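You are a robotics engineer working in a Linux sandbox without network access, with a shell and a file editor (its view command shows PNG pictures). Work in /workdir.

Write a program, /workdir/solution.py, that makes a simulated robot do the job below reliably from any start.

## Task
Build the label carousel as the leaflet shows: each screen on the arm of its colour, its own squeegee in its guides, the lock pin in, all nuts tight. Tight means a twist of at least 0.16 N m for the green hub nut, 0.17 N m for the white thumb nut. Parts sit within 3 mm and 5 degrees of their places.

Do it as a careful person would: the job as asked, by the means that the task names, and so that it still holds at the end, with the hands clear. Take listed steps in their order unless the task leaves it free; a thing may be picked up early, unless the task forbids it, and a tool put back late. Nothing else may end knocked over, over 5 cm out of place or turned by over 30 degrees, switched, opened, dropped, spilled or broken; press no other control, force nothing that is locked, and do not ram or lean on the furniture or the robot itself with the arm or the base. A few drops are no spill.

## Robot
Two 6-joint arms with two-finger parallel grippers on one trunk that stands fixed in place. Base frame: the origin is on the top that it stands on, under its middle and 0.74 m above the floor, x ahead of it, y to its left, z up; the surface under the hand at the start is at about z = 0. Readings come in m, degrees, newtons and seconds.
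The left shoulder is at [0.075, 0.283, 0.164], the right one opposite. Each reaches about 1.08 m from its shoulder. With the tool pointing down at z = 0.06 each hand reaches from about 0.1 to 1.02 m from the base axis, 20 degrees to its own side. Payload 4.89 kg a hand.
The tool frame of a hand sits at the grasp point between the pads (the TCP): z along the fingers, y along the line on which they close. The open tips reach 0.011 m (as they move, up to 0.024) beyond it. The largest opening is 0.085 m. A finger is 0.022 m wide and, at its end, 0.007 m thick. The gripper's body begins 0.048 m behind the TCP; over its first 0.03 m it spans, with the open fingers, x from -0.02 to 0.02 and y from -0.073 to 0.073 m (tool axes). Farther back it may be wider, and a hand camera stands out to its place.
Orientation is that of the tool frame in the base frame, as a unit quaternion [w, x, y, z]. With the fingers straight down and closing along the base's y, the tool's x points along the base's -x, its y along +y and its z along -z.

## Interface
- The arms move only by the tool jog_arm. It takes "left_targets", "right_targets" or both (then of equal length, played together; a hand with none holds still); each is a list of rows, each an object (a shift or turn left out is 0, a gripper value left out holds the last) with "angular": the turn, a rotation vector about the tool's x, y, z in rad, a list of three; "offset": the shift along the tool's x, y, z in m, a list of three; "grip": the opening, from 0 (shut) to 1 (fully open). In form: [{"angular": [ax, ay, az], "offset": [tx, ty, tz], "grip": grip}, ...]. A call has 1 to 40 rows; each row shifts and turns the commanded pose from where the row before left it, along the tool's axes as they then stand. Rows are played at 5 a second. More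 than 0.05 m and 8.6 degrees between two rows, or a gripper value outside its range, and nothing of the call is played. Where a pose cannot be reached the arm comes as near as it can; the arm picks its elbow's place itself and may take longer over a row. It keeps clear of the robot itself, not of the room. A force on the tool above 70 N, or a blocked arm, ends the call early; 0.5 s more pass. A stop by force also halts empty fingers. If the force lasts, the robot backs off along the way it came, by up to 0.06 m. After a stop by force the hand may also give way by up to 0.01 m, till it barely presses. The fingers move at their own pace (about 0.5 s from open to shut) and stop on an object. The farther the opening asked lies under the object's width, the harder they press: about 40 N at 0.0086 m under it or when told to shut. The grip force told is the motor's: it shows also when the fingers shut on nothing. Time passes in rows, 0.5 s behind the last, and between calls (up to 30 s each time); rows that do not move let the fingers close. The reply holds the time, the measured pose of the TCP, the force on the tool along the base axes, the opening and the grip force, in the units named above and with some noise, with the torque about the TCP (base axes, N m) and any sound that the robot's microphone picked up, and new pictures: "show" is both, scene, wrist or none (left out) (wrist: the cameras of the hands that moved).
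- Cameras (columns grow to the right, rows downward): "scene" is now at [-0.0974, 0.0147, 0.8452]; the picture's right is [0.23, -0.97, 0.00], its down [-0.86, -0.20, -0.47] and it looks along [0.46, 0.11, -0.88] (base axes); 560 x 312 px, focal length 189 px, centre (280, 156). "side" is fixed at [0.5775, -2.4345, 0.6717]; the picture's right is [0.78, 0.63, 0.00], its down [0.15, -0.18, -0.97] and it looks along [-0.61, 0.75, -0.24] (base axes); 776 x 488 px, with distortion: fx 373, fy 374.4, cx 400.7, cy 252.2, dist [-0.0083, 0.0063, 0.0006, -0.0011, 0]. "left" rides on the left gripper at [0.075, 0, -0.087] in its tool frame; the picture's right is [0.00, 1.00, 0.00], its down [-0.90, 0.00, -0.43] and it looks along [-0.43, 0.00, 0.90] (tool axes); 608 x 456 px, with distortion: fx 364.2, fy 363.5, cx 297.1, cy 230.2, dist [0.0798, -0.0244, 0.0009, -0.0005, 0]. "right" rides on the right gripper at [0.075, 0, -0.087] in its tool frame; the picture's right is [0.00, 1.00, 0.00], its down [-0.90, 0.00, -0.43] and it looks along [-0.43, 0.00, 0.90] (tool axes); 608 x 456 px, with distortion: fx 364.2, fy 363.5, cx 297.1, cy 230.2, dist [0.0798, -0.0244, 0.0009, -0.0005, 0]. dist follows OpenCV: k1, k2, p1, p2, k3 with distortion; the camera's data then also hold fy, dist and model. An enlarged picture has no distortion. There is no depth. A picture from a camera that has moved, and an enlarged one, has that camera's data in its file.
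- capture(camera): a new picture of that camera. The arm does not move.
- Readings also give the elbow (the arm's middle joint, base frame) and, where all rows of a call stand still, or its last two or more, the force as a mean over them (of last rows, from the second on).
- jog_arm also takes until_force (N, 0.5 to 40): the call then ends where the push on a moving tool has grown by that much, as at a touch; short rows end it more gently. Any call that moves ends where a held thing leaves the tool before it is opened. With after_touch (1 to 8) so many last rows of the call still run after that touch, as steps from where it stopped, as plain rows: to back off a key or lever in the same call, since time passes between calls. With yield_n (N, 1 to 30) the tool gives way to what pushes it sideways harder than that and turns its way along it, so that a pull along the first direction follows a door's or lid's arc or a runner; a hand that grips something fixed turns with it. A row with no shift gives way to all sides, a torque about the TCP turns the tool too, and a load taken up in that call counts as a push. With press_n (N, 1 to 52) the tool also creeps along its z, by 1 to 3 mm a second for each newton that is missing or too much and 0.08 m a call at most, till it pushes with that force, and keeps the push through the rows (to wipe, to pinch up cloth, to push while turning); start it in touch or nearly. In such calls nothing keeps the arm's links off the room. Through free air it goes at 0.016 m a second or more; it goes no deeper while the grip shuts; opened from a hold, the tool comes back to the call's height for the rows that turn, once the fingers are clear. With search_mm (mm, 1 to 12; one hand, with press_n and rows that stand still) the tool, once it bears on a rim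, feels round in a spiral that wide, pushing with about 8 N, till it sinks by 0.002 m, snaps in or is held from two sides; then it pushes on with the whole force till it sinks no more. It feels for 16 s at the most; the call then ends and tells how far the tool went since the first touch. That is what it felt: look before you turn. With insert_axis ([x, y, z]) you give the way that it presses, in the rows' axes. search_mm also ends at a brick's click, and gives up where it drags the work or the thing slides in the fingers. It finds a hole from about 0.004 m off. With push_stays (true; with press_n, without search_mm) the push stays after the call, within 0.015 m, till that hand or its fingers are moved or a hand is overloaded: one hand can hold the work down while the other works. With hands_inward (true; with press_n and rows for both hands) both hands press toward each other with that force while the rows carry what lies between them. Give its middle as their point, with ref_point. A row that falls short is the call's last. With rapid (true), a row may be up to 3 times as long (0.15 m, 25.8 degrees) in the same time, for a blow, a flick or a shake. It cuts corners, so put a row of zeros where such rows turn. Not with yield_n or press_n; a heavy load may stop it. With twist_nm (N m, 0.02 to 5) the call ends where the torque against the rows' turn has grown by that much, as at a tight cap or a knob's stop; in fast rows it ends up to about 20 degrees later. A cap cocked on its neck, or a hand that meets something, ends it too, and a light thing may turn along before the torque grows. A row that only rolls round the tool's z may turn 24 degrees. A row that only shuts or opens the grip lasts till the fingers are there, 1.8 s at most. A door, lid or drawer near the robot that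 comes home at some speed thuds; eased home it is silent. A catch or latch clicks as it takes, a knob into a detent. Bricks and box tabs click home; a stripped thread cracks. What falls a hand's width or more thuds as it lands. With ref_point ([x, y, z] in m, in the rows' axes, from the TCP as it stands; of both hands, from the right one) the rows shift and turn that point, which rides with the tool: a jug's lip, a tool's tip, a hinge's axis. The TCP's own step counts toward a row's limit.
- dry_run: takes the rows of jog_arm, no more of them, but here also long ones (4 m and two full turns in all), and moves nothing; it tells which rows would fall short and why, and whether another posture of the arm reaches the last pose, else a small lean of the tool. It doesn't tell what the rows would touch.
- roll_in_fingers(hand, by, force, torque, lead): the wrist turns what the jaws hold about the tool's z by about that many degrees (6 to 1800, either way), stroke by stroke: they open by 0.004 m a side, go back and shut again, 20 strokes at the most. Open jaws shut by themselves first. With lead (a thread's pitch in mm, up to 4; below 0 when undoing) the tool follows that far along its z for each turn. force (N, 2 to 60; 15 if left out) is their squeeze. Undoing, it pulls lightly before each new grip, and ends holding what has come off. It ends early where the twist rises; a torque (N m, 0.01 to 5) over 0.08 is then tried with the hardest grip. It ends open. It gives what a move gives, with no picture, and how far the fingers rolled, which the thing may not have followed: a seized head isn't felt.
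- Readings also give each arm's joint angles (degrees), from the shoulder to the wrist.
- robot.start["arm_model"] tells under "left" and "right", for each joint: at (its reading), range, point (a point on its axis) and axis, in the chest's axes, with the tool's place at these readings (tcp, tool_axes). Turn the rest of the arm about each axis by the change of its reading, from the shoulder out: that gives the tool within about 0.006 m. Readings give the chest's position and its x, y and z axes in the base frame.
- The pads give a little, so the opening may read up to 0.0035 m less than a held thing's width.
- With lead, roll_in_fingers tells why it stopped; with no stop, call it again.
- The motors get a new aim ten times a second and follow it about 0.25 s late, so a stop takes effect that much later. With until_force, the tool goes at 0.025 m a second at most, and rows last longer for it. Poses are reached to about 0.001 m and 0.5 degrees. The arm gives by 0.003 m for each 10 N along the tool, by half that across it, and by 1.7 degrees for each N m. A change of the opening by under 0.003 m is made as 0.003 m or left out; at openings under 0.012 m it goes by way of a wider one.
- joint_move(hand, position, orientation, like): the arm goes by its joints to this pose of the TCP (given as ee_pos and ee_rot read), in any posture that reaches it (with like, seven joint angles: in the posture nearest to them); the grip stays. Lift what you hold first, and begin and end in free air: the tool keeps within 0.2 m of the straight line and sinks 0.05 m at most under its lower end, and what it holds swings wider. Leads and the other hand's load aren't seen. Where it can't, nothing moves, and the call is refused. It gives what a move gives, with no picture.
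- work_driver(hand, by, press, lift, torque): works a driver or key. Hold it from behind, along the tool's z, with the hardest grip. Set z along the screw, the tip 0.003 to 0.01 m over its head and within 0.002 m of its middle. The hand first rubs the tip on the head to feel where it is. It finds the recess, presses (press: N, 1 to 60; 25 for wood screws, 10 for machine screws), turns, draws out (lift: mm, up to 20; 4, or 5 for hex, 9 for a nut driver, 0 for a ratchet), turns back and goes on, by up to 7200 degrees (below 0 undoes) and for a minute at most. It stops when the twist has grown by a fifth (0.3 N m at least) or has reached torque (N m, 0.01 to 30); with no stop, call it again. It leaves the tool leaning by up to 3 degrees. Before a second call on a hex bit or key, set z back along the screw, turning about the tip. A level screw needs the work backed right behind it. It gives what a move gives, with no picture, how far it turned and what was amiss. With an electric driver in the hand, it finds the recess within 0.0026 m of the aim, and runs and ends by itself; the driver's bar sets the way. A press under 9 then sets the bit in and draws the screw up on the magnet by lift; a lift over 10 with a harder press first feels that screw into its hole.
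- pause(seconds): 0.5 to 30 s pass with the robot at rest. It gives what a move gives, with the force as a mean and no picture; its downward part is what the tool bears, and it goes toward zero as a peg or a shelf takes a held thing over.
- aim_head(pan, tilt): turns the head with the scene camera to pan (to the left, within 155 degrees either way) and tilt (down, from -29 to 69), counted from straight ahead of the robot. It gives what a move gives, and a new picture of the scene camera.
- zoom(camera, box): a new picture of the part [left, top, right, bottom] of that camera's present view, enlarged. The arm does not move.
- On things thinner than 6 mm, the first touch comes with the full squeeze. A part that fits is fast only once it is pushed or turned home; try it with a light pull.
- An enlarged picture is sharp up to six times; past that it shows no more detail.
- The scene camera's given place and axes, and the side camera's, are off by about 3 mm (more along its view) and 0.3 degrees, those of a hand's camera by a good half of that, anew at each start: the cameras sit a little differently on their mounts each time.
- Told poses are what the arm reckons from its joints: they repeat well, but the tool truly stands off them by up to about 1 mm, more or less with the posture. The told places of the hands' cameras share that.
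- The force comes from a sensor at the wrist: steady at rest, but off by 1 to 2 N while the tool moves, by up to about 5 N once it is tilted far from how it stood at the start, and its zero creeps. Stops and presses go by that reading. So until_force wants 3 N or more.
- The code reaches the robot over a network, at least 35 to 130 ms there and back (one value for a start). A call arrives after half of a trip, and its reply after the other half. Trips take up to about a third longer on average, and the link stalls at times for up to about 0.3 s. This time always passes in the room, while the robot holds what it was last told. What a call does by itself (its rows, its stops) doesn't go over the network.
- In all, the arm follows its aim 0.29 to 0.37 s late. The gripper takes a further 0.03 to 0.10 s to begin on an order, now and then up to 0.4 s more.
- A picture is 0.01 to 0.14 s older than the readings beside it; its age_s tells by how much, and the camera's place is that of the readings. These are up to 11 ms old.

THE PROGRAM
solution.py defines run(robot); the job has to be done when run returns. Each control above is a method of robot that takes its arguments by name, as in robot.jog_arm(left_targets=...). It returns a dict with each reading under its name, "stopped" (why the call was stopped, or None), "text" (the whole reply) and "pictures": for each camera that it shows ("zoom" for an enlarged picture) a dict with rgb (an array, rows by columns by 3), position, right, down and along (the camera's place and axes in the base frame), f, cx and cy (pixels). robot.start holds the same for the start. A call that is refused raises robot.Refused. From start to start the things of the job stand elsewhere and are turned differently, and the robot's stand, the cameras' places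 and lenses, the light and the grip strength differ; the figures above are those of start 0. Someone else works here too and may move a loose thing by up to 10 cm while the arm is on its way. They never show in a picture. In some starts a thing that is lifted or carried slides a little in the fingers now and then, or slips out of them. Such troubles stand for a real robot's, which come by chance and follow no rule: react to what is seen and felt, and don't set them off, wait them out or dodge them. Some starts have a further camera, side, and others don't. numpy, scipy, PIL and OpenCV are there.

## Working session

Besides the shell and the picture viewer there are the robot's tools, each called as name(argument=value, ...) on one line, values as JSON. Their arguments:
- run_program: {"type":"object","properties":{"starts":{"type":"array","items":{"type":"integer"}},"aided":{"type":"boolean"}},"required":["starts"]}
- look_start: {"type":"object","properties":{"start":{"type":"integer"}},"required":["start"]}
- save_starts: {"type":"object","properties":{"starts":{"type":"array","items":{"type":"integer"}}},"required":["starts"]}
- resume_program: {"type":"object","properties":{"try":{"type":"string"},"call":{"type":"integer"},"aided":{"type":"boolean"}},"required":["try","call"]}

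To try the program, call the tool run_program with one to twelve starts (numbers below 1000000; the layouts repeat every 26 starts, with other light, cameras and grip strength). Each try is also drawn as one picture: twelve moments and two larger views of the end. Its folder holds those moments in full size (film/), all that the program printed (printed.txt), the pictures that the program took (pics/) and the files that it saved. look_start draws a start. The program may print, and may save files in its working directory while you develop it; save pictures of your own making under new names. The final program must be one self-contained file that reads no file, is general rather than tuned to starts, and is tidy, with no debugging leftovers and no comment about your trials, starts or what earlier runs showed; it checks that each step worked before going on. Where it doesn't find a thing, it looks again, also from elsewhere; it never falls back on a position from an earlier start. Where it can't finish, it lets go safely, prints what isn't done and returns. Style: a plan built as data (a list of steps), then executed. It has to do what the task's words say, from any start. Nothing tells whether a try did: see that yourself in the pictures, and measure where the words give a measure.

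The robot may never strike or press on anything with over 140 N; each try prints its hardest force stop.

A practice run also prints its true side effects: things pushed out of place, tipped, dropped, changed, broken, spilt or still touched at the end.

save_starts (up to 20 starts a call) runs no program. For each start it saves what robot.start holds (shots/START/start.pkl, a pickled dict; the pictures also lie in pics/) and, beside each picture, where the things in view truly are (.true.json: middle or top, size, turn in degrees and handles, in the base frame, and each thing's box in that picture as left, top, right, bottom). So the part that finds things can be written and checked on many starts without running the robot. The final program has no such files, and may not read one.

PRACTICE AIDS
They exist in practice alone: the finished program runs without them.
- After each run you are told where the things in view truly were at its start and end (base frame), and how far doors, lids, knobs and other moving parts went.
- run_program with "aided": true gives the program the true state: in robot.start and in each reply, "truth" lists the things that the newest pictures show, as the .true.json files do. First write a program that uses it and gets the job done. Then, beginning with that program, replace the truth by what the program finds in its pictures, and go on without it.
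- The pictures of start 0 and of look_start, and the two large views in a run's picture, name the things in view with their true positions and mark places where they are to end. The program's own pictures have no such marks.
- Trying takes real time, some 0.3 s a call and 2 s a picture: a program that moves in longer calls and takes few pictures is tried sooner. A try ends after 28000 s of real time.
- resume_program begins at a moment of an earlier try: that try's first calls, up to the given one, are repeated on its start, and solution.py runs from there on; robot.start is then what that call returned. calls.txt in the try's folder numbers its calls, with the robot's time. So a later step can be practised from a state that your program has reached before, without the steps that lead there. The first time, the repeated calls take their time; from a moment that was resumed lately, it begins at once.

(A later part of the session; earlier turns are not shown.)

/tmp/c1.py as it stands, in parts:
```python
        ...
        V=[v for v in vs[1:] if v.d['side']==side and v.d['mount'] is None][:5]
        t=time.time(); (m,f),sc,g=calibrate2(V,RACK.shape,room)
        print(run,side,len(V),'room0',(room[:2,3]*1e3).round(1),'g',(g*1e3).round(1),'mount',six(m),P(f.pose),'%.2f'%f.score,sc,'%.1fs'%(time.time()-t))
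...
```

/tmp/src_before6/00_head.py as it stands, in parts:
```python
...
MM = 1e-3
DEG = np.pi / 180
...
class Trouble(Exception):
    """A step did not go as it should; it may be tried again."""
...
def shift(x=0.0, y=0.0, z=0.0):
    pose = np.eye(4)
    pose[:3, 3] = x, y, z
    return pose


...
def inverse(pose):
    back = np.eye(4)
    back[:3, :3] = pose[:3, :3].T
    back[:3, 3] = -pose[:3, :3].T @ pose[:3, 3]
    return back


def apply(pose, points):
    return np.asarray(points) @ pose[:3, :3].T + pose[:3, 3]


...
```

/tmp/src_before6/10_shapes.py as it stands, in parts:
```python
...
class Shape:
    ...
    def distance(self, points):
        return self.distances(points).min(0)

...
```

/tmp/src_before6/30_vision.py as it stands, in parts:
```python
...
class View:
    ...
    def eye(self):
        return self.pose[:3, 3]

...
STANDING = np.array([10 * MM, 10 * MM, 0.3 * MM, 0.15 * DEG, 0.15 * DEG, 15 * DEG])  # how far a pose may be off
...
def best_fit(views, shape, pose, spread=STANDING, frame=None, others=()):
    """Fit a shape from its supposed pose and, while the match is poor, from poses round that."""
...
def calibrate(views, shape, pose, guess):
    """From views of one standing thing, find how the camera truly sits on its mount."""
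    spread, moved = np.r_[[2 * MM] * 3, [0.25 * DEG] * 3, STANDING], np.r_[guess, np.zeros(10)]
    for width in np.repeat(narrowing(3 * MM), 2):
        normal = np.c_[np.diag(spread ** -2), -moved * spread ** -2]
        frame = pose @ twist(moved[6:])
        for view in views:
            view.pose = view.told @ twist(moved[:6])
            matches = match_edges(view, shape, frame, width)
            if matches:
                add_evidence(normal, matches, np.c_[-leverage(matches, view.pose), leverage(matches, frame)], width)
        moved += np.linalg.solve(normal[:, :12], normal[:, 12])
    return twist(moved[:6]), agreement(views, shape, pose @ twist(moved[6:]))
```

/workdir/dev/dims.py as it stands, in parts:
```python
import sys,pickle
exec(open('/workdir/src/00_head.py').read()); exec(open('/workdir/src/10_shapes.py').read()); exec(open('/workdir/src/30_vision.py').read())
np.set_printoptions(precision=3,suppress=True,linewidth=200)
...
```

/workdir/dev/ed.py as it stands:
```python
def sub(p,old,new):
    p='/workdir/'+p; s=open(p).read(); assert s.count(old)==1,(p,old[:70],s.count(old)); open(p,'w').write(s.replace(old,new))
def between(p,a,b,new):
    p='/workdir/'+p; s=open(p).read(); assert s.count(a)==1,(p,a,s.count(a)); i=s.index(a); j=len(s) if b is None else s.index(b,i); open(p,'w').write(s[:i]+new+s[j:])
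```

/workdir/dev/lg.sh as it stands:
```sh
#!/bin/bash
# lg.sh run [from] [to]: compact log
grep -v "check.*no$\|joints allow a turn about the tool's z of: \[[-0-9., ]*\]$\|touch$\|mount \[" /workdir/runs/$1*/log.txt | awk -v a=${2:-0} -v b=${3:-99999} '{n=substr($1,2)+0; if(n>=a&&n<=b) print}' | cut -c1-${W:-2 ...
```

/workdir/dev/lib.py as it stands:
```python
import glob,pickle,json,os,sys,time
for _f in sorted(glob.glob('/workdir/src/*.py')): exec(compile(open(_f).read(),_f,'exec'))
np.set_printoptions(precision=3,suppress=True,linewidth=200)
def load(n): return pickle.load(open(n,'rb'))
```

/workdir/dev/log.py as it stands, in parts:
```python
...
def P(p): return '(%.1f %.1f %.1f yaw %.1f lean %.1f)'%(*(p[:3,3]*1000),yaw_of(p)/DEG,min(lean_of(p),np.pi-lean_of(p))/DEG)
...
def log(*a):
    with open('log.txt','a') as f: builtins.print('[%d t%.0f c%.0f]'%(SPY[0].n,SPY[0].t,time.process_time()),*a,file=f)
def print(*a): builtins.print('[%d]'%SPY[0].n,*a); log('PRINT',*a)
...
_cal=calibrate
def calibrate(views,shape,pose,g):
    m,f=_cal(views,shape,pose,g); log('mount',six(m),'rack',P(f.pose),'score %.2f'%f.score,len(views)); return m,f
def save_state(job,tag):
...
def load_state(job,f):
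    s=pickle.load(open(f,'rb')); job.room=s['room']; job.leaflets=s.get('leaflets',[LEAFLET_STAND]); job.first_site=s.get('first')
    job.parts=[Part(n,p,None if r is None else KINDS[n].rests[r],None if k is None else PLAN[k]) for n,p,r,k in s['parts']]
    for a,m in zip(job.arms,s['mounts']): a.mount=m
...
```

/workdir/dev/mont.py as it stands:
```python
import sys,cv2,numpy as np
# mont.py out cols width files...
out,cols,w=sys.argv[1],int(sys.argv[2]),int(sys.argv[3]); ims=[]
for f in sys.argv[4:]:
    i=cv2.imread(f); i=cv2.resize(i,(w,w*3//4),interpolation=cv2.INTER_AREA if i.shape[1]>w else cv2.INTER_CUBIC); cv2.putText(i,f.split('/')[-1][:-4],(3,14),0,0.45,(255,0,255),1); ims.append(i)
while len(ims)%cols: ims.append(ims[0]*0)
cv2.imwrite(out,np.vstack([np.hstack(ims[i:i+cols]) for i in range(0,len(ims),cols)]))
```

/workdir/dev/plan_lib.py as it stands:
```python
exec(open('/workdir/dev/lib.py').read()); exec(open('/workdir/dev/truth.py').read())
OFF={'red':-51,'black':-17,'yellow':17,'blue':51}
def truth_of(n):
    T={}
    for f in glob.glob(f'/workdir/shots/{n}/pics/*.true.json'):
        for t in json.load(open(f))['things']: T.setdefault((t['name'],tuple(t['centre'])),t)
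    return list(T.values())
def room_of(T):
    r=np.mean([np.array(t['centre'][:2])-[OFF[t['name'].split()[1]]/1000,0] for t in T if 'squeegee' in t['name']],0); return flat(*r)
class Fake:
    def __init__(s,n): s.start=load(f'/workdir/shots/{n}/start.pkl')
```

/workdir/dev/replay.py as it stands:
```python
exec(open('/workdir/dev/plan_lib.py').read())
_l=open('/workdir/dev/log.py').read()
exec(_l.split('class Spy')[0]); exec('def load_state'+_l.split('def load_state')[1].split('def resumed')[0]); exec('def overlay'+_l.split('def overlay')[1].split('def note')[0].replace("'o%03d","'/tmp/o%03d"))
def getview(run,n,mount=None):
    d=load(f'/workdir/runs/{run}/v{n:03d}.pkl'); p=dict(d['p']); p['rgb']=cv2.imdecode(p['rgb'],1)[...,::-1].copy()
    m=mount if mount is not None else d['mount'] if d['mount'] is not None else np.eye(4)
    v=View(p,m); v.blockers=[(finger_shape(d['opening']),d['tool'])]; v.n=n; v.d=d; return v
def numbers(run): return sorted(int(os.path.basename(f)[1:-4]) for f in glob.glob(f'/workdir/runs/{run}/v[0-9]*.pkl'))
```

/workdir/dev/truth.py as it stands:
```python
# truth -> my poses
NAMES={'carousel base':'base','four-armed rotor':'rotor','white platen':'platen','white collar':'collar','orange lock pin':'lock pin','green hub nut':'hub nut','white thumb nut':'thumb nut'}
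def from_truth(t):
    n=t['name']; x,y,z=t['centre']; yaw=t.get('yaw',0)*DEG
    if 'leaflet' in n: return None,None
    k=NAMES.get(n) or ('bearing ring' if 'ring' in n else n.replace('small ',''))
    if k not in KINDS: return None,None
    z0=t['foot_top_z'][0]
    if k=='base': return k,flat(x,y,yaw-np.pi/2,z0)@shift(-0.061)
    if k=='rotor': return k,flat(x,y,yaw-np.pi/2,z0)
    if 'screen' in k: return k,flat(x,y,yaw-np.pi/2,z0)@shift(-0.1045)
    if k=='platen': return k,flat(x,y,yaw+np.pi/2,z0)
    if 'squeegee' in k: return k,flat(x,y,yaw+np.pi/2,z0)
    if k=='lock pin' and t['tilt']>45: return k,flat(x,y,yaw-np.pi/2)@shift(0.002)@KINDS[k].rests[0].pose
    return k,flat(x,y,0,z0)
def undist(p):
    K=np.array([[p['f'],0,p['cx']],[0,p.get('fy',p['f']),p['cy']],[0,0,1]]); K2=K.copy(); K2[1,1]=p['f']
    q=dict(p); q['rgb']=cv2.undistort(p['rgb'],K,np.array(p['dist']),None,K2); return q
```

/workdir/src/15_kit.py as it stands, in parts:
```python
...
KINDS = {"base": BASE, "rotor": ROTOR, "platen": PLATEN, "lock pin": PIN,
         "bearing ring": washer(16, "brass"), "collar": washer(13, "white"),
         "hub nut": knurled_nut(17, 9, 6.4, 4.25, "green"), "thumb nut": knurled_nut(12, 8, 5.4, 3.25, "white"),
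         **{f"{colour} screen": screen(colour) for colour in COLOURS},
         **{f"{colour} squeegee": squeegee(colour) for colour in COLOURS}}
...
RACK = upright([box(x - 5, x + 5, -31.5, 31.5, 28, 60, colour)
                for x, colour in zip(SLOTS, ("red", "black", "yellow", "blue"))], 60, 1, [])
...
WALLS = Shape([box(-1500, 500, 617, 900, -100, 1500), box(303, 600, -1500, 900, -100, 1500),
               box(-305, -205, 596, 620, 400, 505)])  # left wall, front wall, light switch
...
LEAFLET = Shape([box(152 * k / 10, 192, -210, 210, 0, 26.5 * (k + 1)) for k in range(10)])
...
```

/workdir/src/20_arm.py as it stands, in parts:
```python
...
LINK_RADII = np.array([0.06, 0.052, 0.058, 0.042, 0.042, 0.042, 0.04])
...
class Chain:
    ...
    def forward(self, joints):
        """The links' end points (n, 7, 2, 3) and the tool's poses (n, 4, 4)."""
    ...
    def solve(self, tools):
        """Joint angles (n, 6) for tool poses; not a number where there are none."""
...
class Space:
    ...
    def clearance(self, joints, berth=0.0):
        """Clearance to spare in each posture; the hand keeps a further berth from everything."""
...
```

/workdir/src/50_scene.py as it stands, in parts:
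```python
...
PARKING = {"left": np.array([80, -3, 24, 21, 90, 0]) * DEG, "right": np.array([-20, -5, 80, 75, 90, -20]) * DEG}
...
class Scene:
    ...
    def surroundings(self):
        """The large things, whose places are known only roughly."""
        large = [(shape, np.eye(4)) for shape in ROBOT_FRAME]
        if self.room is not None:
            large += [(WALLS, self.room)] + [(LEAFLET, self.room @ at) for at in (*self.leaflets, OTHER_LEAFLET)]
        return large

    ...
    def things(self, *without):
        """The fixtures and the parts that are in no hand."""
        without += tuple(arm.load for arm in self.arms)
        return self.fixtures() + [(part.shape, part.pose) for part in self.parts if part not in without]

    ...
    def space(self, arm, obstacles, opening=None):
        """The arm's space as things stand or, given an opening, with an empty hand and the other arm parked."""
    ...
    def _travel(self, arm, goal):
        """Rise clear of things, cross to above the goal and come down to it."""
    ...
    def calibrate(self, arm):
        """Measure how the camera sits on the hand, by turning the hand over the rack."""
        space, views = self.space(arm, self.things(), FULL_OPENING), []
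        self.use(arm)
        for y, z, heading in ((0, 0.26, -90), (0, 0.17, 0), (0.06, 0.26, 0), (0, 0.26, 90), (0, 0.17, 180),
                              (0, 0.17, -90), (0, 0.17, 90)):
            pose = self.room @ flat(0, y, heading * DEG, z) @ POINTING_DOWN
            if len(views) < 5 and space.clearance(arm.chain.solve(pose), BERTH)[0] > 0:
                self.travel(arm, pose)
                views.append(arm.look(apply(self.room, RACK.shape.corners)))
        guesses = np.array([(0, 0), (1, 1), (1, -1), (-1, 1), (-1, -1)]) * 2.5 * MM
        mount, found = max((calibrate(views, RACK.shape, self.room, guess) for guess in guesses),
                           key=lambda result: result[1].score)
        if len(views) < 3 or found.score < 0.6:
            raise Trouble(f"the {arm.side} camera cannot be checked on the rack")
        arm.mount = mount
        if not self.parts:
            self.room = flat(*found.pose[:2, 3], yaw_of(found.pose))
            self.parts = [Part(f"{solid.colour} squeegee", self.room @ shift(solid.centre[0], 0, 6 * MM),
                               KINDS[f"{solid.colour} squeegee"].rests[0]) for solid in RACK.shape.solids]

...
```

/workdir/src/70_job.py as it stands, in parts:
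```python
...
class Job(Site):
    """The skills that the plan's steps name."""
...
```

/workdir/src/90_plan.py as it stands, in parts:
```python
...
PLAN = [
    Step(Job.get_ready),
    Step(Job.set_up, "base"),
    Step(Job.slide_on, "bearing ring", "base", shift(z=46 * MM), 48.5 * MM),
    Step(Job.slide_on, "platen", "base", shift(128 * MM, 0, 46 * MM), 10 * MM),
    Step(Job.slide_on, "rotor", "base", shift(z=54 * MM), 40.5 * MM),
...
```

```bash
cd /workdir && python - <<'E'
exec(open('dev/ed.py').read())
between('src/30_vision.py','def calibrate(views','    for width in np.repeat','''def calibrate(views, shape, pose):
    """From views of one standing thing, find how the camera truly sits on its mount."""
    alone = [best_fit([view], shape, pose, np.r_[STANDING[:2], 3 * MM, STANDING[3:]]) for view in views]
    rows = [np.c_[-view.told[:3, :3], np.eye(3, 2), (found.pose - pose)[:3, 3]] * found.score ** 4
            for view, found in zip(views, alone)]
    rows = np.vstack([*rows, 0.05 * np.eye(5, 6)])
    guess = np.linalg.lstsq(rows[:, :5], rows[:, 5], rcond=None)[0]  # the shifts of the camera and of the thing
    pose = shift(*guess[3:]) @ pose
    spread, moved = np.r_[[2 * MM] * 3, [0.25 * DEG] * 3, STANDING], np.r_[guess[:3], np.zeros(9)]
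''')
between('src/50_scene.py','        guesses = np.array([(0, 0), (1, 1)','            raise Trouble(f"the {arm.side} camera','''        mount, found = calibrate(views, RACK.shape, self.room)
        if len(views) < 3 or found.score < 0.72:
''')
sub('dev/log.py','''def calibrate(views,shape,pose,g):
    m,f=_cal(views,shape,pose,g)''','''def calibrate(views,shape,pose):
    m,f=_cal(views,shape,pose)''')
E
sed -i 's/(m,f),sc,g=calibrate2(V,RACK.shape,room)/(m,f),sc,g=calibrate(V,RACK.shape,room),"",np.zeros(1)/' /tmp/c1.py
(OMP_NUM_THREADS=1 python /tmp/c1.py 0 > /tmp/c1a.txt 2>&1 & OMP_NUM_THREADS=1 python /tmp/c1.py 1 > /tmp/c1b.txt 2>&1; wait); sort /tmp/c1a.txt /tmp/c1b.txt | awk '{printf "%s/%s ", $(NF-1), $NF}'; echo; dev/lg.sh 021_start89 270 305; tail -4 runs/021_start89/log.txt
```

```text
0.88/1.9s 0.89/1.4s 0.88/1.5s 0.88/1.6s 0.89/1.5s 0.88/2.8s 0.85/1.4s 0.90/2.6s 0.89/2.5s 0.87/1.5s 0.89/1.4s 0.90/1.5s 0.89/1.9s 0.86/1.4s 0.89/1.5s 0.88/4.7s 0.88/1.7s 0.86/1.6s 0.85/2.8s 0.89/2.1s 0.90/1.6s 0.86/2.8s 0.88/1.5s 0.88/1.5s 0.90/1.7s 0.86/2.8s 0.88/1.5s 0.83/2.5s 0.90/1.7s 0.89/3.7s 0.88/2.3s 0.88/1.6s 0.91/1.7s 0.89/1.5s 0.90/1.5s 0.91/1.5s 0.91/1.5s 0.88/6.3s 0.90/1.6s 0.90/1.5s 0.86/1.3s 0.84/4.8s 
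[271 t594 c79]      > dry_run {} every row is in reach
[275 t601 c79]   held score 0.95 n 321 change in tool [-0.48 -0.63 -0.24  0.05 -0.29  0.11] opening 24.0
[275 t601 c80]   host rotor score 0.88 n 220 (375.0 359.3 54.1 yaw 178.1 lean 0.8) change [-0.04  2.73  0.06 -0.38  0.71 -0.27] 2 views
[277 t603 c80]      > dry_run {} every row is in reach
[278 t606 c80]   lower off [ 0.04  0.43 -0.42] F [-0.1 -0.8  0.9] M [ 0.12 -0.07 -0.03] open 24.0
[281 t609 c80]   placed yellow screen score 0.91 n 405 (375.0 359.2 63.3 yaw 178.0 lean 2.0) target (375.0 359.3 62.0 yaw 178.1 lean 0.0)
[281 t609 c80] STATE 9
[281 t609 c84] WAY red screen left cost 2.46 pick (202.9 594.7 30.8 yaw -35.4 lean 15.1) place (241.6 4.1 31.2 yaw 180.0 lean 15.0)
[283 t614 c85]      > dry_run {} every row is in reach
[284 t621 c85]      > jog_arm {} the left upper arm leant on something, up to 38 N | hardest press of base, trunk or arm so far: 38 N
[285 t621 c85] PRINT slide on red screen (rotor): the red screen is not where it was
[286 t621 c87]      > dry_run {} every row is in reach
[287 t631 c87]      > jog_arm {} the left upper arm leant on something, up to 35 N | hardest press of base, trunk or arm so far: 38 N
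[288 t633 c87]      > jog_arm {} hardest press of base, trunk or arm so far: 38 N
[290 t633 c88]   check red screen (89.3 629.5 -0.6 yaw -35.4 lean 0.1) score 0.92 n 499 col 0.20 OK
[290 t633 c92] WAY red screen left cost 2.46 pick (203.1 594.6 30.9 yaw -35.4 lean 15.1) place (241.6 4.1 31.2 yaw 180.0 lean 15.0)
[291 t640 c92]      > jog_arm {} hardest press of base, trunk or arm so far: 38 N
[292 t640 c93]      > dry_run {} every row is in reach
[293 t648 c93]      > jog_arm {} the left upper arm leant on something, up to 24 N | hardest press of base, trunk or arm so far: 38 N
[294 t648 c93] PRINT slide on red screen (rotor): the red screen is not where it was
[295 t648 c94]      > dry_run {} every row is in reach
[296 t659 c95]      > jog_arm {} the left upper arm leant on something, up to 47 N | hardest press of base, trunk or arm so far: 47 N
[297 t660 c95]      > jog_arm {} hardest press of base, trunk or arm so far: 47 N
[299 t660 c96]   check red screen (89.0 629.4 -0.6 yaw -35.4 lean 0.1) score 0.93 n 500 col 0.28 OK
[299 t660 c100] WAY red screen left cost 2.46 pick (202.9 594.6 30.9 yaw -35.4 lean 15.1) place (241.6 4.1 31.2 yaw 180.0 lean 15.0)
[300 t667 c100]      > jog_arm {} hardest press of base, trunk or arm so far: 47 N
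[301 t667 c100]      > dry_run {} every row is in reach
[302 t676 c100]      > jog_arm {} the left upper arm leant on something, up to 26 N | hardest press of base, trunk or arm so far: 47 N
[303 t676 c101] PRINT slide on red screen (rotor): the red screen is not where it was
[304 t676 c103]      > dry_run {} every row is in reach
[305 t686 c103]      > jog_arm {} the left upper arm leant on something, up to 41 N | hardest press of base, trunk or arm so far: 47 N
[387 t929 c176]      > dry_run {} every row is in reach
[388 t936 c176]      > jog_arm {} the left upper arm leant on something, up to 34 N | hardest press of base, trunk or arm so far: 75 N | stops so far: 1
[389 t937 c176]      > jog_arm {} hardest press of base, trunk or arm so far: 75 N | stops so far: 1
[389 t937 c176] END
```

```bash
cd /workdir && ls runs/021_start89/film; sed -n '283,290p' runs/021_start89/calls.txt | cut -c1-300; grep -c "leant\|blocked" runs/0{19,21}*/log.txt; cat > /tmp/q.py <<'E'
exec(open('/workdir/dev/replay.py').read())
job=Job(Fake(11),PLAN); load_state(job,'/workdir/runs/021_start89/state_9.pkl'); arm=job.arms[1]
v=getview('021_start89',285); q=arm.chain.solve(v.d['tool']); print(q/DEG, P(job.room), [P(job.room@l) for l in job.leaflets])
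links,_=arm.chain.forward(q); print((links[0]*1e3).round().reshape(7,6))
sp=job.space(arm,job.things()); print(sp.clearance(q))
cv2.imwrite('/tmp/a.png',v.rgb[...,::-1])
E
python /tmp/q.py
```

```text
00_0s.png
01_37s.png
02_75s.png
03_119s.png
04_151s.png
05_193s.png
06_254s.png
07_320s.png
08_398s.png
09_606s.png
10_799s.png
11_937s.png
283 614.7 s dry_run
284 620.6 s jog_arm
285 620.6 s zoom
286 622.9 s dry_run
287 631.1 s jog_arm
288 632.8 s jog_arm
289 632.9 s zoom
290 633.9 s zoom
runs/019_start58/log.txt:0
runs/019_start63/log.txt:0
runs/021_start53/log.txt:0
runs/021_start71/log.txt:0
runs/021_start84/log.txt:0
runs/021_start89/log.txt:26
[[-102.41  -41.78  150.56   97.49   79.94   41.26]] (500.3 80.9 0.0 yaw -0.2 lean 0.0) ['(598.4 357.0 0.1 yaw 0.0 lean 0.0)']
[[ 99. 429. 164. 214. 454. 164.]
 [195. 450. 164. 256. 173. 481.]
 [270. 176. 481. 138. 147. 481.]
 [128. 145. 481.  48. 508. 355.]
 [ 29. 503. 355. 172. 535. 355.]
 [175. 520. 358. 151. 631. 335.]
 [147. 634. 355. 170. 617. 248.]]
[0.]
```

View /workdir/runs/021_start89/film.png

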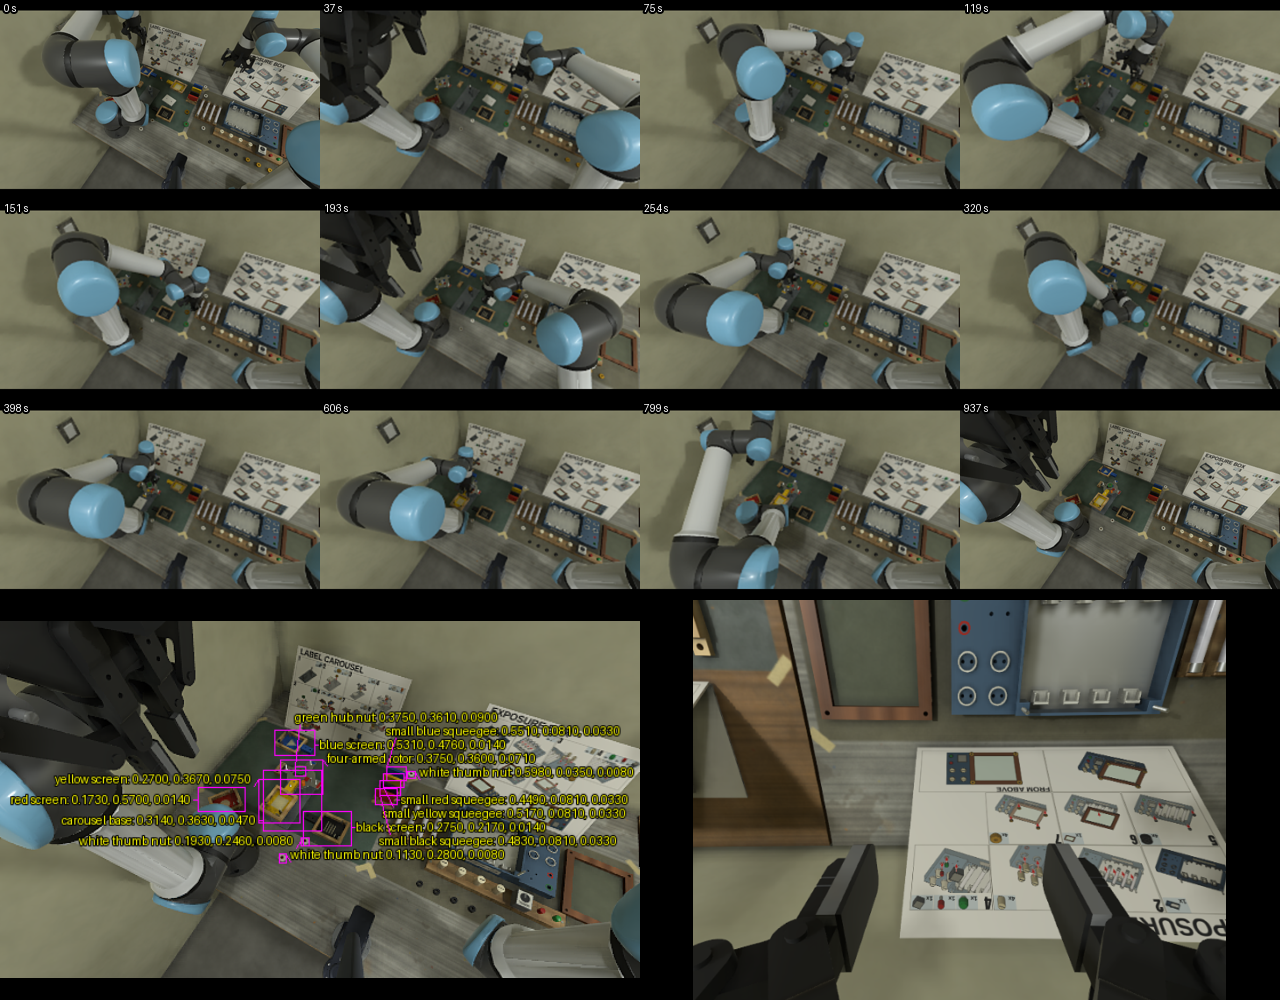

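```bash
cd /workdir && cat dev/plan_lib.py; cat > /tmp/q.py <<'E'
exec(open('/workdir/dev/replay.py').read())
job=Job(Fake(11),PLAN); load_state(job,'/workdir/runs/021_start89/state_9.pkl'); arm=job.arms[1]
job.arms[0].joints=PARKING['right']
a=getview('021_start89',281); v=getview('021_start89',285); print(a.d['side'])
arm.pose=a.d['tool']; arm.joints=arm.chain.solve(arm.pose)[0]; arm.opening=0.017
got=[]; arm.accepts=lambda p:True; arm.reach=lambda p:got.append(p)
job._travel(arm,v.d['tool'])
Q=arm.chain.solve(np.array(got[0])); links,_=arm.chain.forward(Q)
names={id(WALLS):'walls',id(LEAFLET):'leaflet',**{id(k.shape):n for n,k in KINDS.items()}}
t=np.linspace(0,1,15)[:,None]
for q,L in zip(Q,links):
    out=[]
    for k in (0,1,2):
        pts=L[k,0]*(1-t)+L[k,1]*t
        d=[(round(float(sh.distance(apply(inverse(po),pts)).min()-LINK_RADII[k])*1e3),names.get(id(sh),'x')) for sh,po in job.surroundings()[2:]+job.things()]
        out.append(min(d))
    print((q/DEG).round(),out)
E
python /tmp/q.py; python dev/mont.py /tmp/m.png 2 800 runs/021_start89/film/{09_606s,10_799s}.png runs/021_start89/pics/28{4,5}_zoom.png 2>&1 | tail -1; ls runs/021_start89/pics | tail -5
```

```text
exec(open('/workdir/dev/lib.py').read()); exec(open('/workdir/dev/truth.py').read())
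OFF={'red':-51,'black':-17,'yellow':17,'blue':51}
def truth_of(n):
    T={}
    for f in glob.glob(f'/workdir/shots/{n}/pics/*.true.json'):
        for t in json.load(open(f))['things']: T.setdefault((t['name'],tuple(t['centre'])),t)
    return list(T.values())
def room_of(T):
    r=np.mean([np.array(t['centre'][:2])-[OFF[t['name'].split()[1]]/1000,0] for t in T if 'squeegee' in t['name']],0); return flat(*r)
class Fake:
    def __init__(s,n): s.start=load(f'/workdir/shots/{n}/start.pkl')
left
[-15. -27. 135.  97.  93. -16.] [(79, 'yellow screen'), (87, 'yellow screen'), (137, 'x')]
[-15. -27. 135.  97.  93. -16.] [(79, 'yellow screen'), (87, 'yellow screen'), (137, 'x')]
[-19. -27. 136.  97.  92. -14.] [(71, 'yellow screen'), (79, 'yellow screen'), (126, 'x')]
[-24. -28. 137.  97.  92. -11.] [(64, 'yellow screen'), (72, 'yellow screen'), (116, 'x')]
[-28. -29. 138.  97.  91.  -8.] [(57, 'yellow screen'), (65, 'yellow screen'), (107, 'x')]
[-32. -30. 138.  97.  90.  -5.] [(48, 'yellow screen'), (57, 'yellow screen'), (101, 'x')]
[-37. -30. 139.  97.  90.  -2.] [(41, 'yellow screen'), (50, 'yellow screen'), (97, 'x')]
[-41. -31. 140.  97.  89.   1.] [(34, 'yellow screen'), (44, 'yellow screen'), (94, 'x')]
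[-45. -32. 141.  97.  88.   4.] [(28, 'yellow screen'), (39, 'yellow screen'), (94, 'x')]
[-50. -33. 141.  97.  88.   7.] [(23, 'yellow screen'), (36, 'yellow screen'), (98, 'x')]
[-54. -33. 142.  97.  87.   9.] [(20, 'yellow screen'), (33, 'yellow screen'), (103, 'x')]
[-59. -34. 143.  97.  86.  12.] [(19, 'yellow screen'), (31, 'yellow screen'), (107, 'x')]
[-63. -35. 144.  97.  86.  15.] [(19, 'yellow screen'), (31, 'yellow screen'), (109, 'x')]
[-67. -36. 145.  97.  85.  18.] [(20, 'yellow screen'), (32, 'yellow screen'), (108, 'x')]
[-72. -36. 145.  97.  84.  21.] [(20, 'yellow screen'), (29, 'yellow screen'), (105, 'x')]
[-76. -37. 146.  97.  84.  24.] [(19, 'yellow screen'), (28, 'yellow screen'), (105, 'x')]
[-81. -38. 147.  97.  83.  27.] [(19, 'yellow screen'), (28, 'yellow screen'), (109, 'x')]
[-85. -39. 148.  97.  83.  30.] [(19, 'yellow screen'), (28, 'yellow screen'), (116, 'x')]
[-89. -39. 148.  97.  82.  33.] [(21, 'yellow screen'), (30, 'yellow screen'), (126, 'x')]
[-94. -40. 149.  97.  81.  35.] [(25, 'yellow screen'), (33, 'yellow screen'), (137, 'x')]
[-98. -41. 150.  97.  81.  38.] [(30, 'yellow screen'), (38, 'yellow screen'), (151, 'x')]
[-102.  -42.  151.   97.   80.   41.] [(35, 'yellow screen'), (43, 'yellow screen'), (168, 'x')]
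[-102.  -42.  151.   97.   80.   41.] [(35, 'yellow screen'), (43, 'yellow screen'), (168, 'x')]
[-102.  -42.  151.   97.   80.   41.] [(35, 'yellow screen'), (43, 'yellow screen'), (168, 'x')]
AttributeError: 'NoneType' object has no attribute 'shape'
424_zoom.png
425_zoom.json
425_zoom.png
429_zoom.json
429_zoom.png
```

```bash
cd /workdir && grep -a "^\[28[45] \|^\[38[4-9] " runs/021_start89/log.txt | cut -c1-250; python dev/mont.py /tmp/m.png 2 800 runs/021_start89/film/{09_606s,10_799s}.png runs/021_start89/o281_placed.jpg runs/021_start89/o285_red_screen.jpg
```

```text
[284 t621 c85]      > jog_arm {} the left upper arm leant on something, up to 38 N | hardest press of base, trunk or arm so far: 38 N
[285 t621 c85]   check red screen (88.5 631.0 -0.9 yaw -35.4 lean 0.2) score 0.87 n 296 col inf no
[285 t621 c85] PRINT slide on red screen (rotor): the red screen is not where it was
[384 t926 c176]   check red screen (88.1 631.3 -0.9 yaw -35.4 lean 0.2) score 0.87 n 293 col inf no
[384 t926 c176] PRINT slide on red screen (rotor): the red screen is not where it was
[384 t926 c176] PRINT FAILED 9 red screen
[384 t926 c176] STATE end
[385 t926 c176]      > dry_run {} every row is in reach
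[386 t929 c176]      > jog_arm {} the left upper arm leant on something, up to 75 N | hardest press of base, trunk or arm so far: 75 N | stops so far: 1 | stopped in row 12 (left hand): the arm was blocked (upper arm on something outside); the comman
[386 t929 c176] PRINT withdraw: the left arm did not get where it was sent (stopped in row 12 (left hand): the arm was blocked (upper arm on something outside); the commanded pose is now the measured one)
[387 t929 c176]      > dry_run {} every row is in reach
[388 t936 c176]      > jog_arm {} the left upper arm leant on something, up to 34 N | hardest press of base, trunk or arm so far: 75 N | stops so far: 1
[389 t937 c176]      > jog_arm {} hardest press of base, trunk or arm so far: 75 N | stops so far: 1
[389 t937 c176] END
```

View /tmp/m.png

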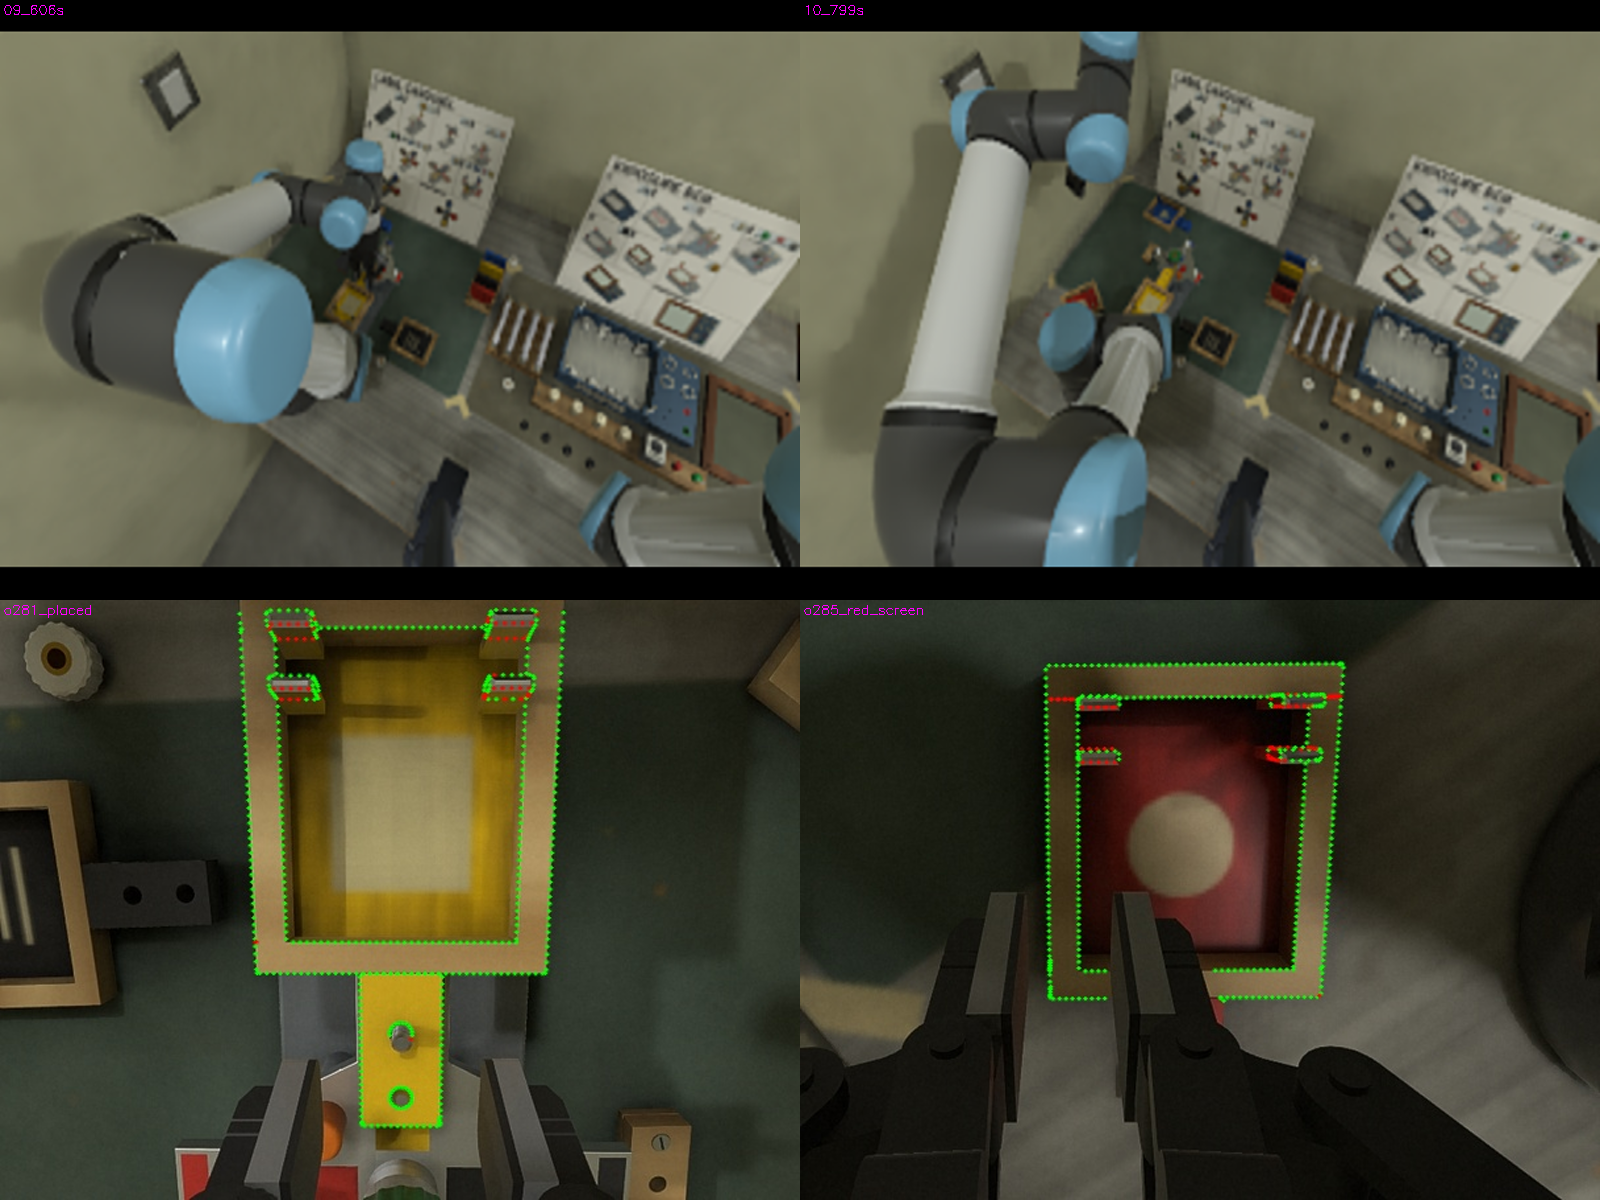

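```bash
cd /workdir && W=230 dev/lg.sh 021_start84 240 262 | grep -v "dry_run"; echo ...; W=230 dev/lg.sh 021_start84 368 490 | grep -v "dry_run"
```

```text
[241 t433 c109]   held score 0.83 n 84 change in tool [ 0.27 -0.13  0.01  0.01  0.04  0.01] opening 24.1
[241 t433 c110]   host rotor score 0.87 n 247 (159.6 232.5 54.0 yaw -6.7 lean 0.2) change [ 0.27  0.16 -0.04 -0.05  0.17 -0.03] 1 views
[245 t440 c110]   lower off [ 0.54  0.52 -0.01] F [ 0.1 -0.9  4.5] M [-0.06  0.11  0.01] open 24.1
[248 t443 c110]   placed collar score 0.98 n 133 (160.0 233.2 73.9 yaw 68.6 lean 0.1) target (159.6 232.5 74.0 yaw -6.7 lean 0.0)
[248 t443 c110] STATE 6
[248 t443 c110] WAY lock pin right cost 1.85 pick (427.9 184.4 26.4 yaw -149.5 lean 45.0) place (207.1 257.6 89.3 yaw 8.3 lean 45.0)
[252 t449 c111]   check lock pin (409.4 173.4 7.0 yaw 30.4 lean 90.0) score 0.82 n 104 col 0.58 OK
[257 t456 c111] PRINT lock lock pin (rotor): the lock pin is not in the fingers
[262 t463 c116]   check lock pin (468.4 201.1 7.0 yaw 175.6 lean 90.0) score 0.78 n 93 col 0.47 OK
[262 t463 c116] WAY lock pin right cost 2.69 pick (485.3 199.8 28.1 yaw 175.6 lean 24.0) place (207.3 263.2 84.9 yaw 23.3 lean 66.0)
...
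[369 t694 c125]   lower off [ 0.37  0.51 -0.49] F [0.5 0.2 3.2] M [-0.16  0.16  0.04] open 24.1
[372 t697 c125]   placed yellow screen score 0.92 n 340 (159.9 232.4 62.8 yaw -6.9 lean 1.5) target (159.5 232.1 62.0 yaw -7.1 lean 0.0)
[372 t697 c125] STATE 9
[372 t697 c125] WAY red screen right cost 2.29 pick (188.7 357.8 29.1 yaw 99.4 lean 24.0) place (164.6 273.1 91.2 yaw 82.9 lean 24.0)
[377 t709 c126]   check red screen (196.2 318.6 -0.2 yaw 99.4 lean 0.0) score 0.88 n 446 col 0.80 OK
[384 t719 c126]      > jog_arm {} stopped in row 6 (right hand): the held thing left the tool; the commanded pose is now the measured one
[384 t719 c126] PRINT slide on red screen (rotor): the right arm did not get where it was sent (stopped in row 6 (right hand): the held thing left the tool; the commanded pose is now the measured one)
[384 t719 c126] PRINT slide on red screen (rotor): the red screen is not in the fingers
[390 t734 c130]   check red screen (186.1 311.5 -0.0 yaw 93.8 lean 0.0) score 0.88 n 445 col 0.56 OK
[390 t734 c132] WAY red screen right cost 2.23 pick (216.0 426.8 31.2 yaw -86.2 lean 15.0) place (515.6 62.4 31.2 yaw -150.0 lean 15.0)
[394 t748 c133]   check red screen (186.3 311.7 0.0 yaw 93.8 lean 0.1) score 0.93 n 433 col 0.60 OK
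[400 t757 c133]      > jog_arm {} stopped in row 7 (right hand): the held thing left the tool; the commanded pose is now the measured one
[400 t757 c133] PRINT slide on red screen (rotor): the right arm did not get where it was sent (stopped in row 7 (right hand): the held thing left the tool; the commanded pose is now the measured one)
[400 t757 c133] PRINT slide on red screen (rotor): the red screen is not in the fingers
[405 t766 c137]   check red screen (185.7 315.1 0.0 yaw 90.9 lean 0.0) score 0.87 n 454 col 0.46 OK
[405 t766 c140] WAY red screen right cost 2.02 pick (221.4 428.7 31.3 yaw -89.1 lean 15.0) place (515.6 62.4 31.2 yaw -150.0 lean 15.0)
[409 t780 c140]   check red screen (185.8 314.9 0.0 yaw 90.9 lean 0.1) score 0.93 n 430 col 0.45 OK
[416 t791 c140]      > jog_arm {} stopped in row 7 (right hand): the held thing left the tool; the commanded pose is now the measured one
[416 t791 c140] PRINT slide on red screen (rotor): the right arm did not get where it was sent (stopped in row 7 (right hand): the held thing left the tool; the commanded pose is now the measured one)
[416 t791 c140] PRINT slide on red screen (rotor): the red screen is not in the fingers
[421 t800 c144]   check red screen (208.6 324.0 -0.0 yaw 94.4 lean 0.0) score 0.90 n 493 col 0.28 OK
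[421 t800 c144] WAY red screen right cost 1.31 pick (204.5 376.6 28.5 yaw -85.6 lean 12.0) place (166.0 284.5 90.6 yaw -97.1 lean 12.0)
[425 t810 c145]   check red screen (208.8 324.3 -0.1 yaw 94.4 lean 0.1) score 0.95 n 349 col 0.47 OK
[435 t826 c149]   held score 0.67 n 152 change in tool [-1.94  0.35  2.2   1.63  6.63  0.1 ] opening 24.5
[435 t826 c152]   host rotor score 0.82 n 106 (159.6 232.5 54.3 yaw -7.3 lean 1.3) change [ 0.12  0.43  0.    0.19  0.14 -0.25] 1 views
[439 t836 c152]   lower off [-0.22 -0.33 24.05] F [0.3 0.5 2. ] M [-0.2  -0.05  0.03] open 24.5
[442 t839 c152]   lower off [-0.12 -0.03 23.55] F [0.5 0.4 2.7] M [-0.21 -0.04  0.02] open 24.1
[443 t846 c152]      > jog_arm {'press_n': 8, 'search_mm': 3} the right tool went since the first touch: [0.0023, 0.0007, -0.0199] | stopped in row 3 (right hand): it sank and bears again, or is held from two sides; the commanded 
[445 t847 c152]   lower off [1.88 1.07 3.15] F [-1.   0.4  1.2] M [-0.02 -0.12 -0.01] open 24.1
[448 t850 c152]   lower off [2.18 0.97 2.85] F [-0.7  0.9  1.7] M [-0.09 -0.14 -0.03] open 24.1
[449 t853 c152] PRINT slide on red screen (rotor): the red screen does not go down
[452 t855 c153]   held score 0.92 n 204 change in tool [ 0.86 -0.   -1.2  -1.94  0.02 -0.06] opening 24.1
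[452 t855 c153]   host rotor score 0.83 n 120 (159.4 232.7 54.2 yaw -8.3 lean 1.2) change [-0.28  0.21 -0.09  0.13  0.01 -0.98] 1 views
[456 t862 c153]   lower off [0.65 0.4  2.91] F [-0.2  0.9  1.9] M [-0.1  -0.09  0.  ] open 24.1
[459 t864 c153]   lower off [0.75 0.3  2.71] F [-0.6  0.6  1.7] M [-0.05 -0.1   0.  ] open 24.1
[460 t882 c153]      > jog_arm {'press_n': 8, 'search_mm': 3} the right tool went since the first touch: [0.0009, 0.0001, -0.0022]
[462 t883 c153]   lower off [1.65 0.4  0.11] F [-3.8  8.5 13.6] M [-0.12  0.1  -0.02] open 24.1
[466 t888 c153]   placed red screen score 0.91 n 336 (158.2 233.8 61.0 yaw 79.1 lean 3.8) target (159.5 232.8 62.0 yaw 81.7 lean 0.0)
[466 t888 c153] STATE 10
[466 t888 c154] WAY blue screen right cost 0.37 pick (525.1 308.0 28.5 yaw -89.9 lean 12.0) place (99.4 241.6 90.6 yaw -8.3 lean 12.0)
[470 t894 c154]   check blue screen (525.4 247.9 -0.2 yaw 90.1 lean 0.1) score 0.96 n 367 col 0.42 OK
[482 t912 c155]   held score 0.96 n 188 change in tool [-0.7   0.41  0.1   0.04 -0.17  0.02] opening 24.1
[482 t912 c163]   host rotor score 0.79 n 320 (158.9 233.3 54.0 yaw -9.4 lean 0.2) change [-0.6   0.52 -0.2   0.81 -0.62 -1.1 ] 2 views
[486 t926 c163]   lower off [-0.57 -0.06 -0.35] F [0.6 0.2 2.8] M [-0.14  0.12  0.06] open 24.1
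[489 t929 c165]   placed blue screen score 0.93 n 333 (158.9 233.0 65.8 yaw 170.5 lean 3.3) target (158.9 233.3 62.0 yaw 170.6 lean 0.0)
[489 t929 c165] STATE 11
[489 t929 c166] WAY thumb nut right cost 0.01 pick (137.6 97.2 28.3 yaw -90.0 lean 0.0) place (449.6 50.6 28.3 yaw -150.0 lean 0.0)
```

```bash
cd /workdir && ls runs/021_start84/o3[7-9]* runs/021_start84/o4[0-9]* | tr '\n' ' '; sed -n '377,385p' runs/021_start84/calls.txt;  python dev/mont.py /tmp/m.png 4 480 runs/021_start84/o{377_red_screen,390_red_screen,394_red_screen,409_red_screen,425_red_screen,435_held,452_held,466_placed}.jpg
```

```text
runs/021_start84/o372_placed.jpg runs/021_start84/o377_red_screen.jpg runs/021_start84/o390_red_screen.jpg runs/021_start84/o394_red_screen.jpg runs/021_start84/o405_red_screen.jpg runs/021_start84/o409_red_screen.jpg runs/021_start84/o421_red_screen.jpg runs/021_start84/o425_red_screen.jpg runs/021_start84/o435_held.jpg runs/021_start84/o435_host.jpg runs/021_start84/o452_held.jpg runs/021_start84/o452_host.jpg runs/021_start84/o466_placed.jpg runs/021_start84/o470_blue_screen.jpg runs/021_start84/o480_host.jpg runs/021_start84/o482_held.jpg runs/021_start84/o482_host.jpg runs/021_start84/o489_placed.jpg runs/021_start84/o493_thumb_nut.jpg 377 708.9 s zoom
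378 710.9 s jog_arm
379 711.0 s dry_run
380 713.6 s jog_arm
381 714.9 s jog_arm
382 716.3 s jog_arm
383 717.4 s jog_arm
384 719.0 s jog_arm
385 721.3 s dry_run
```

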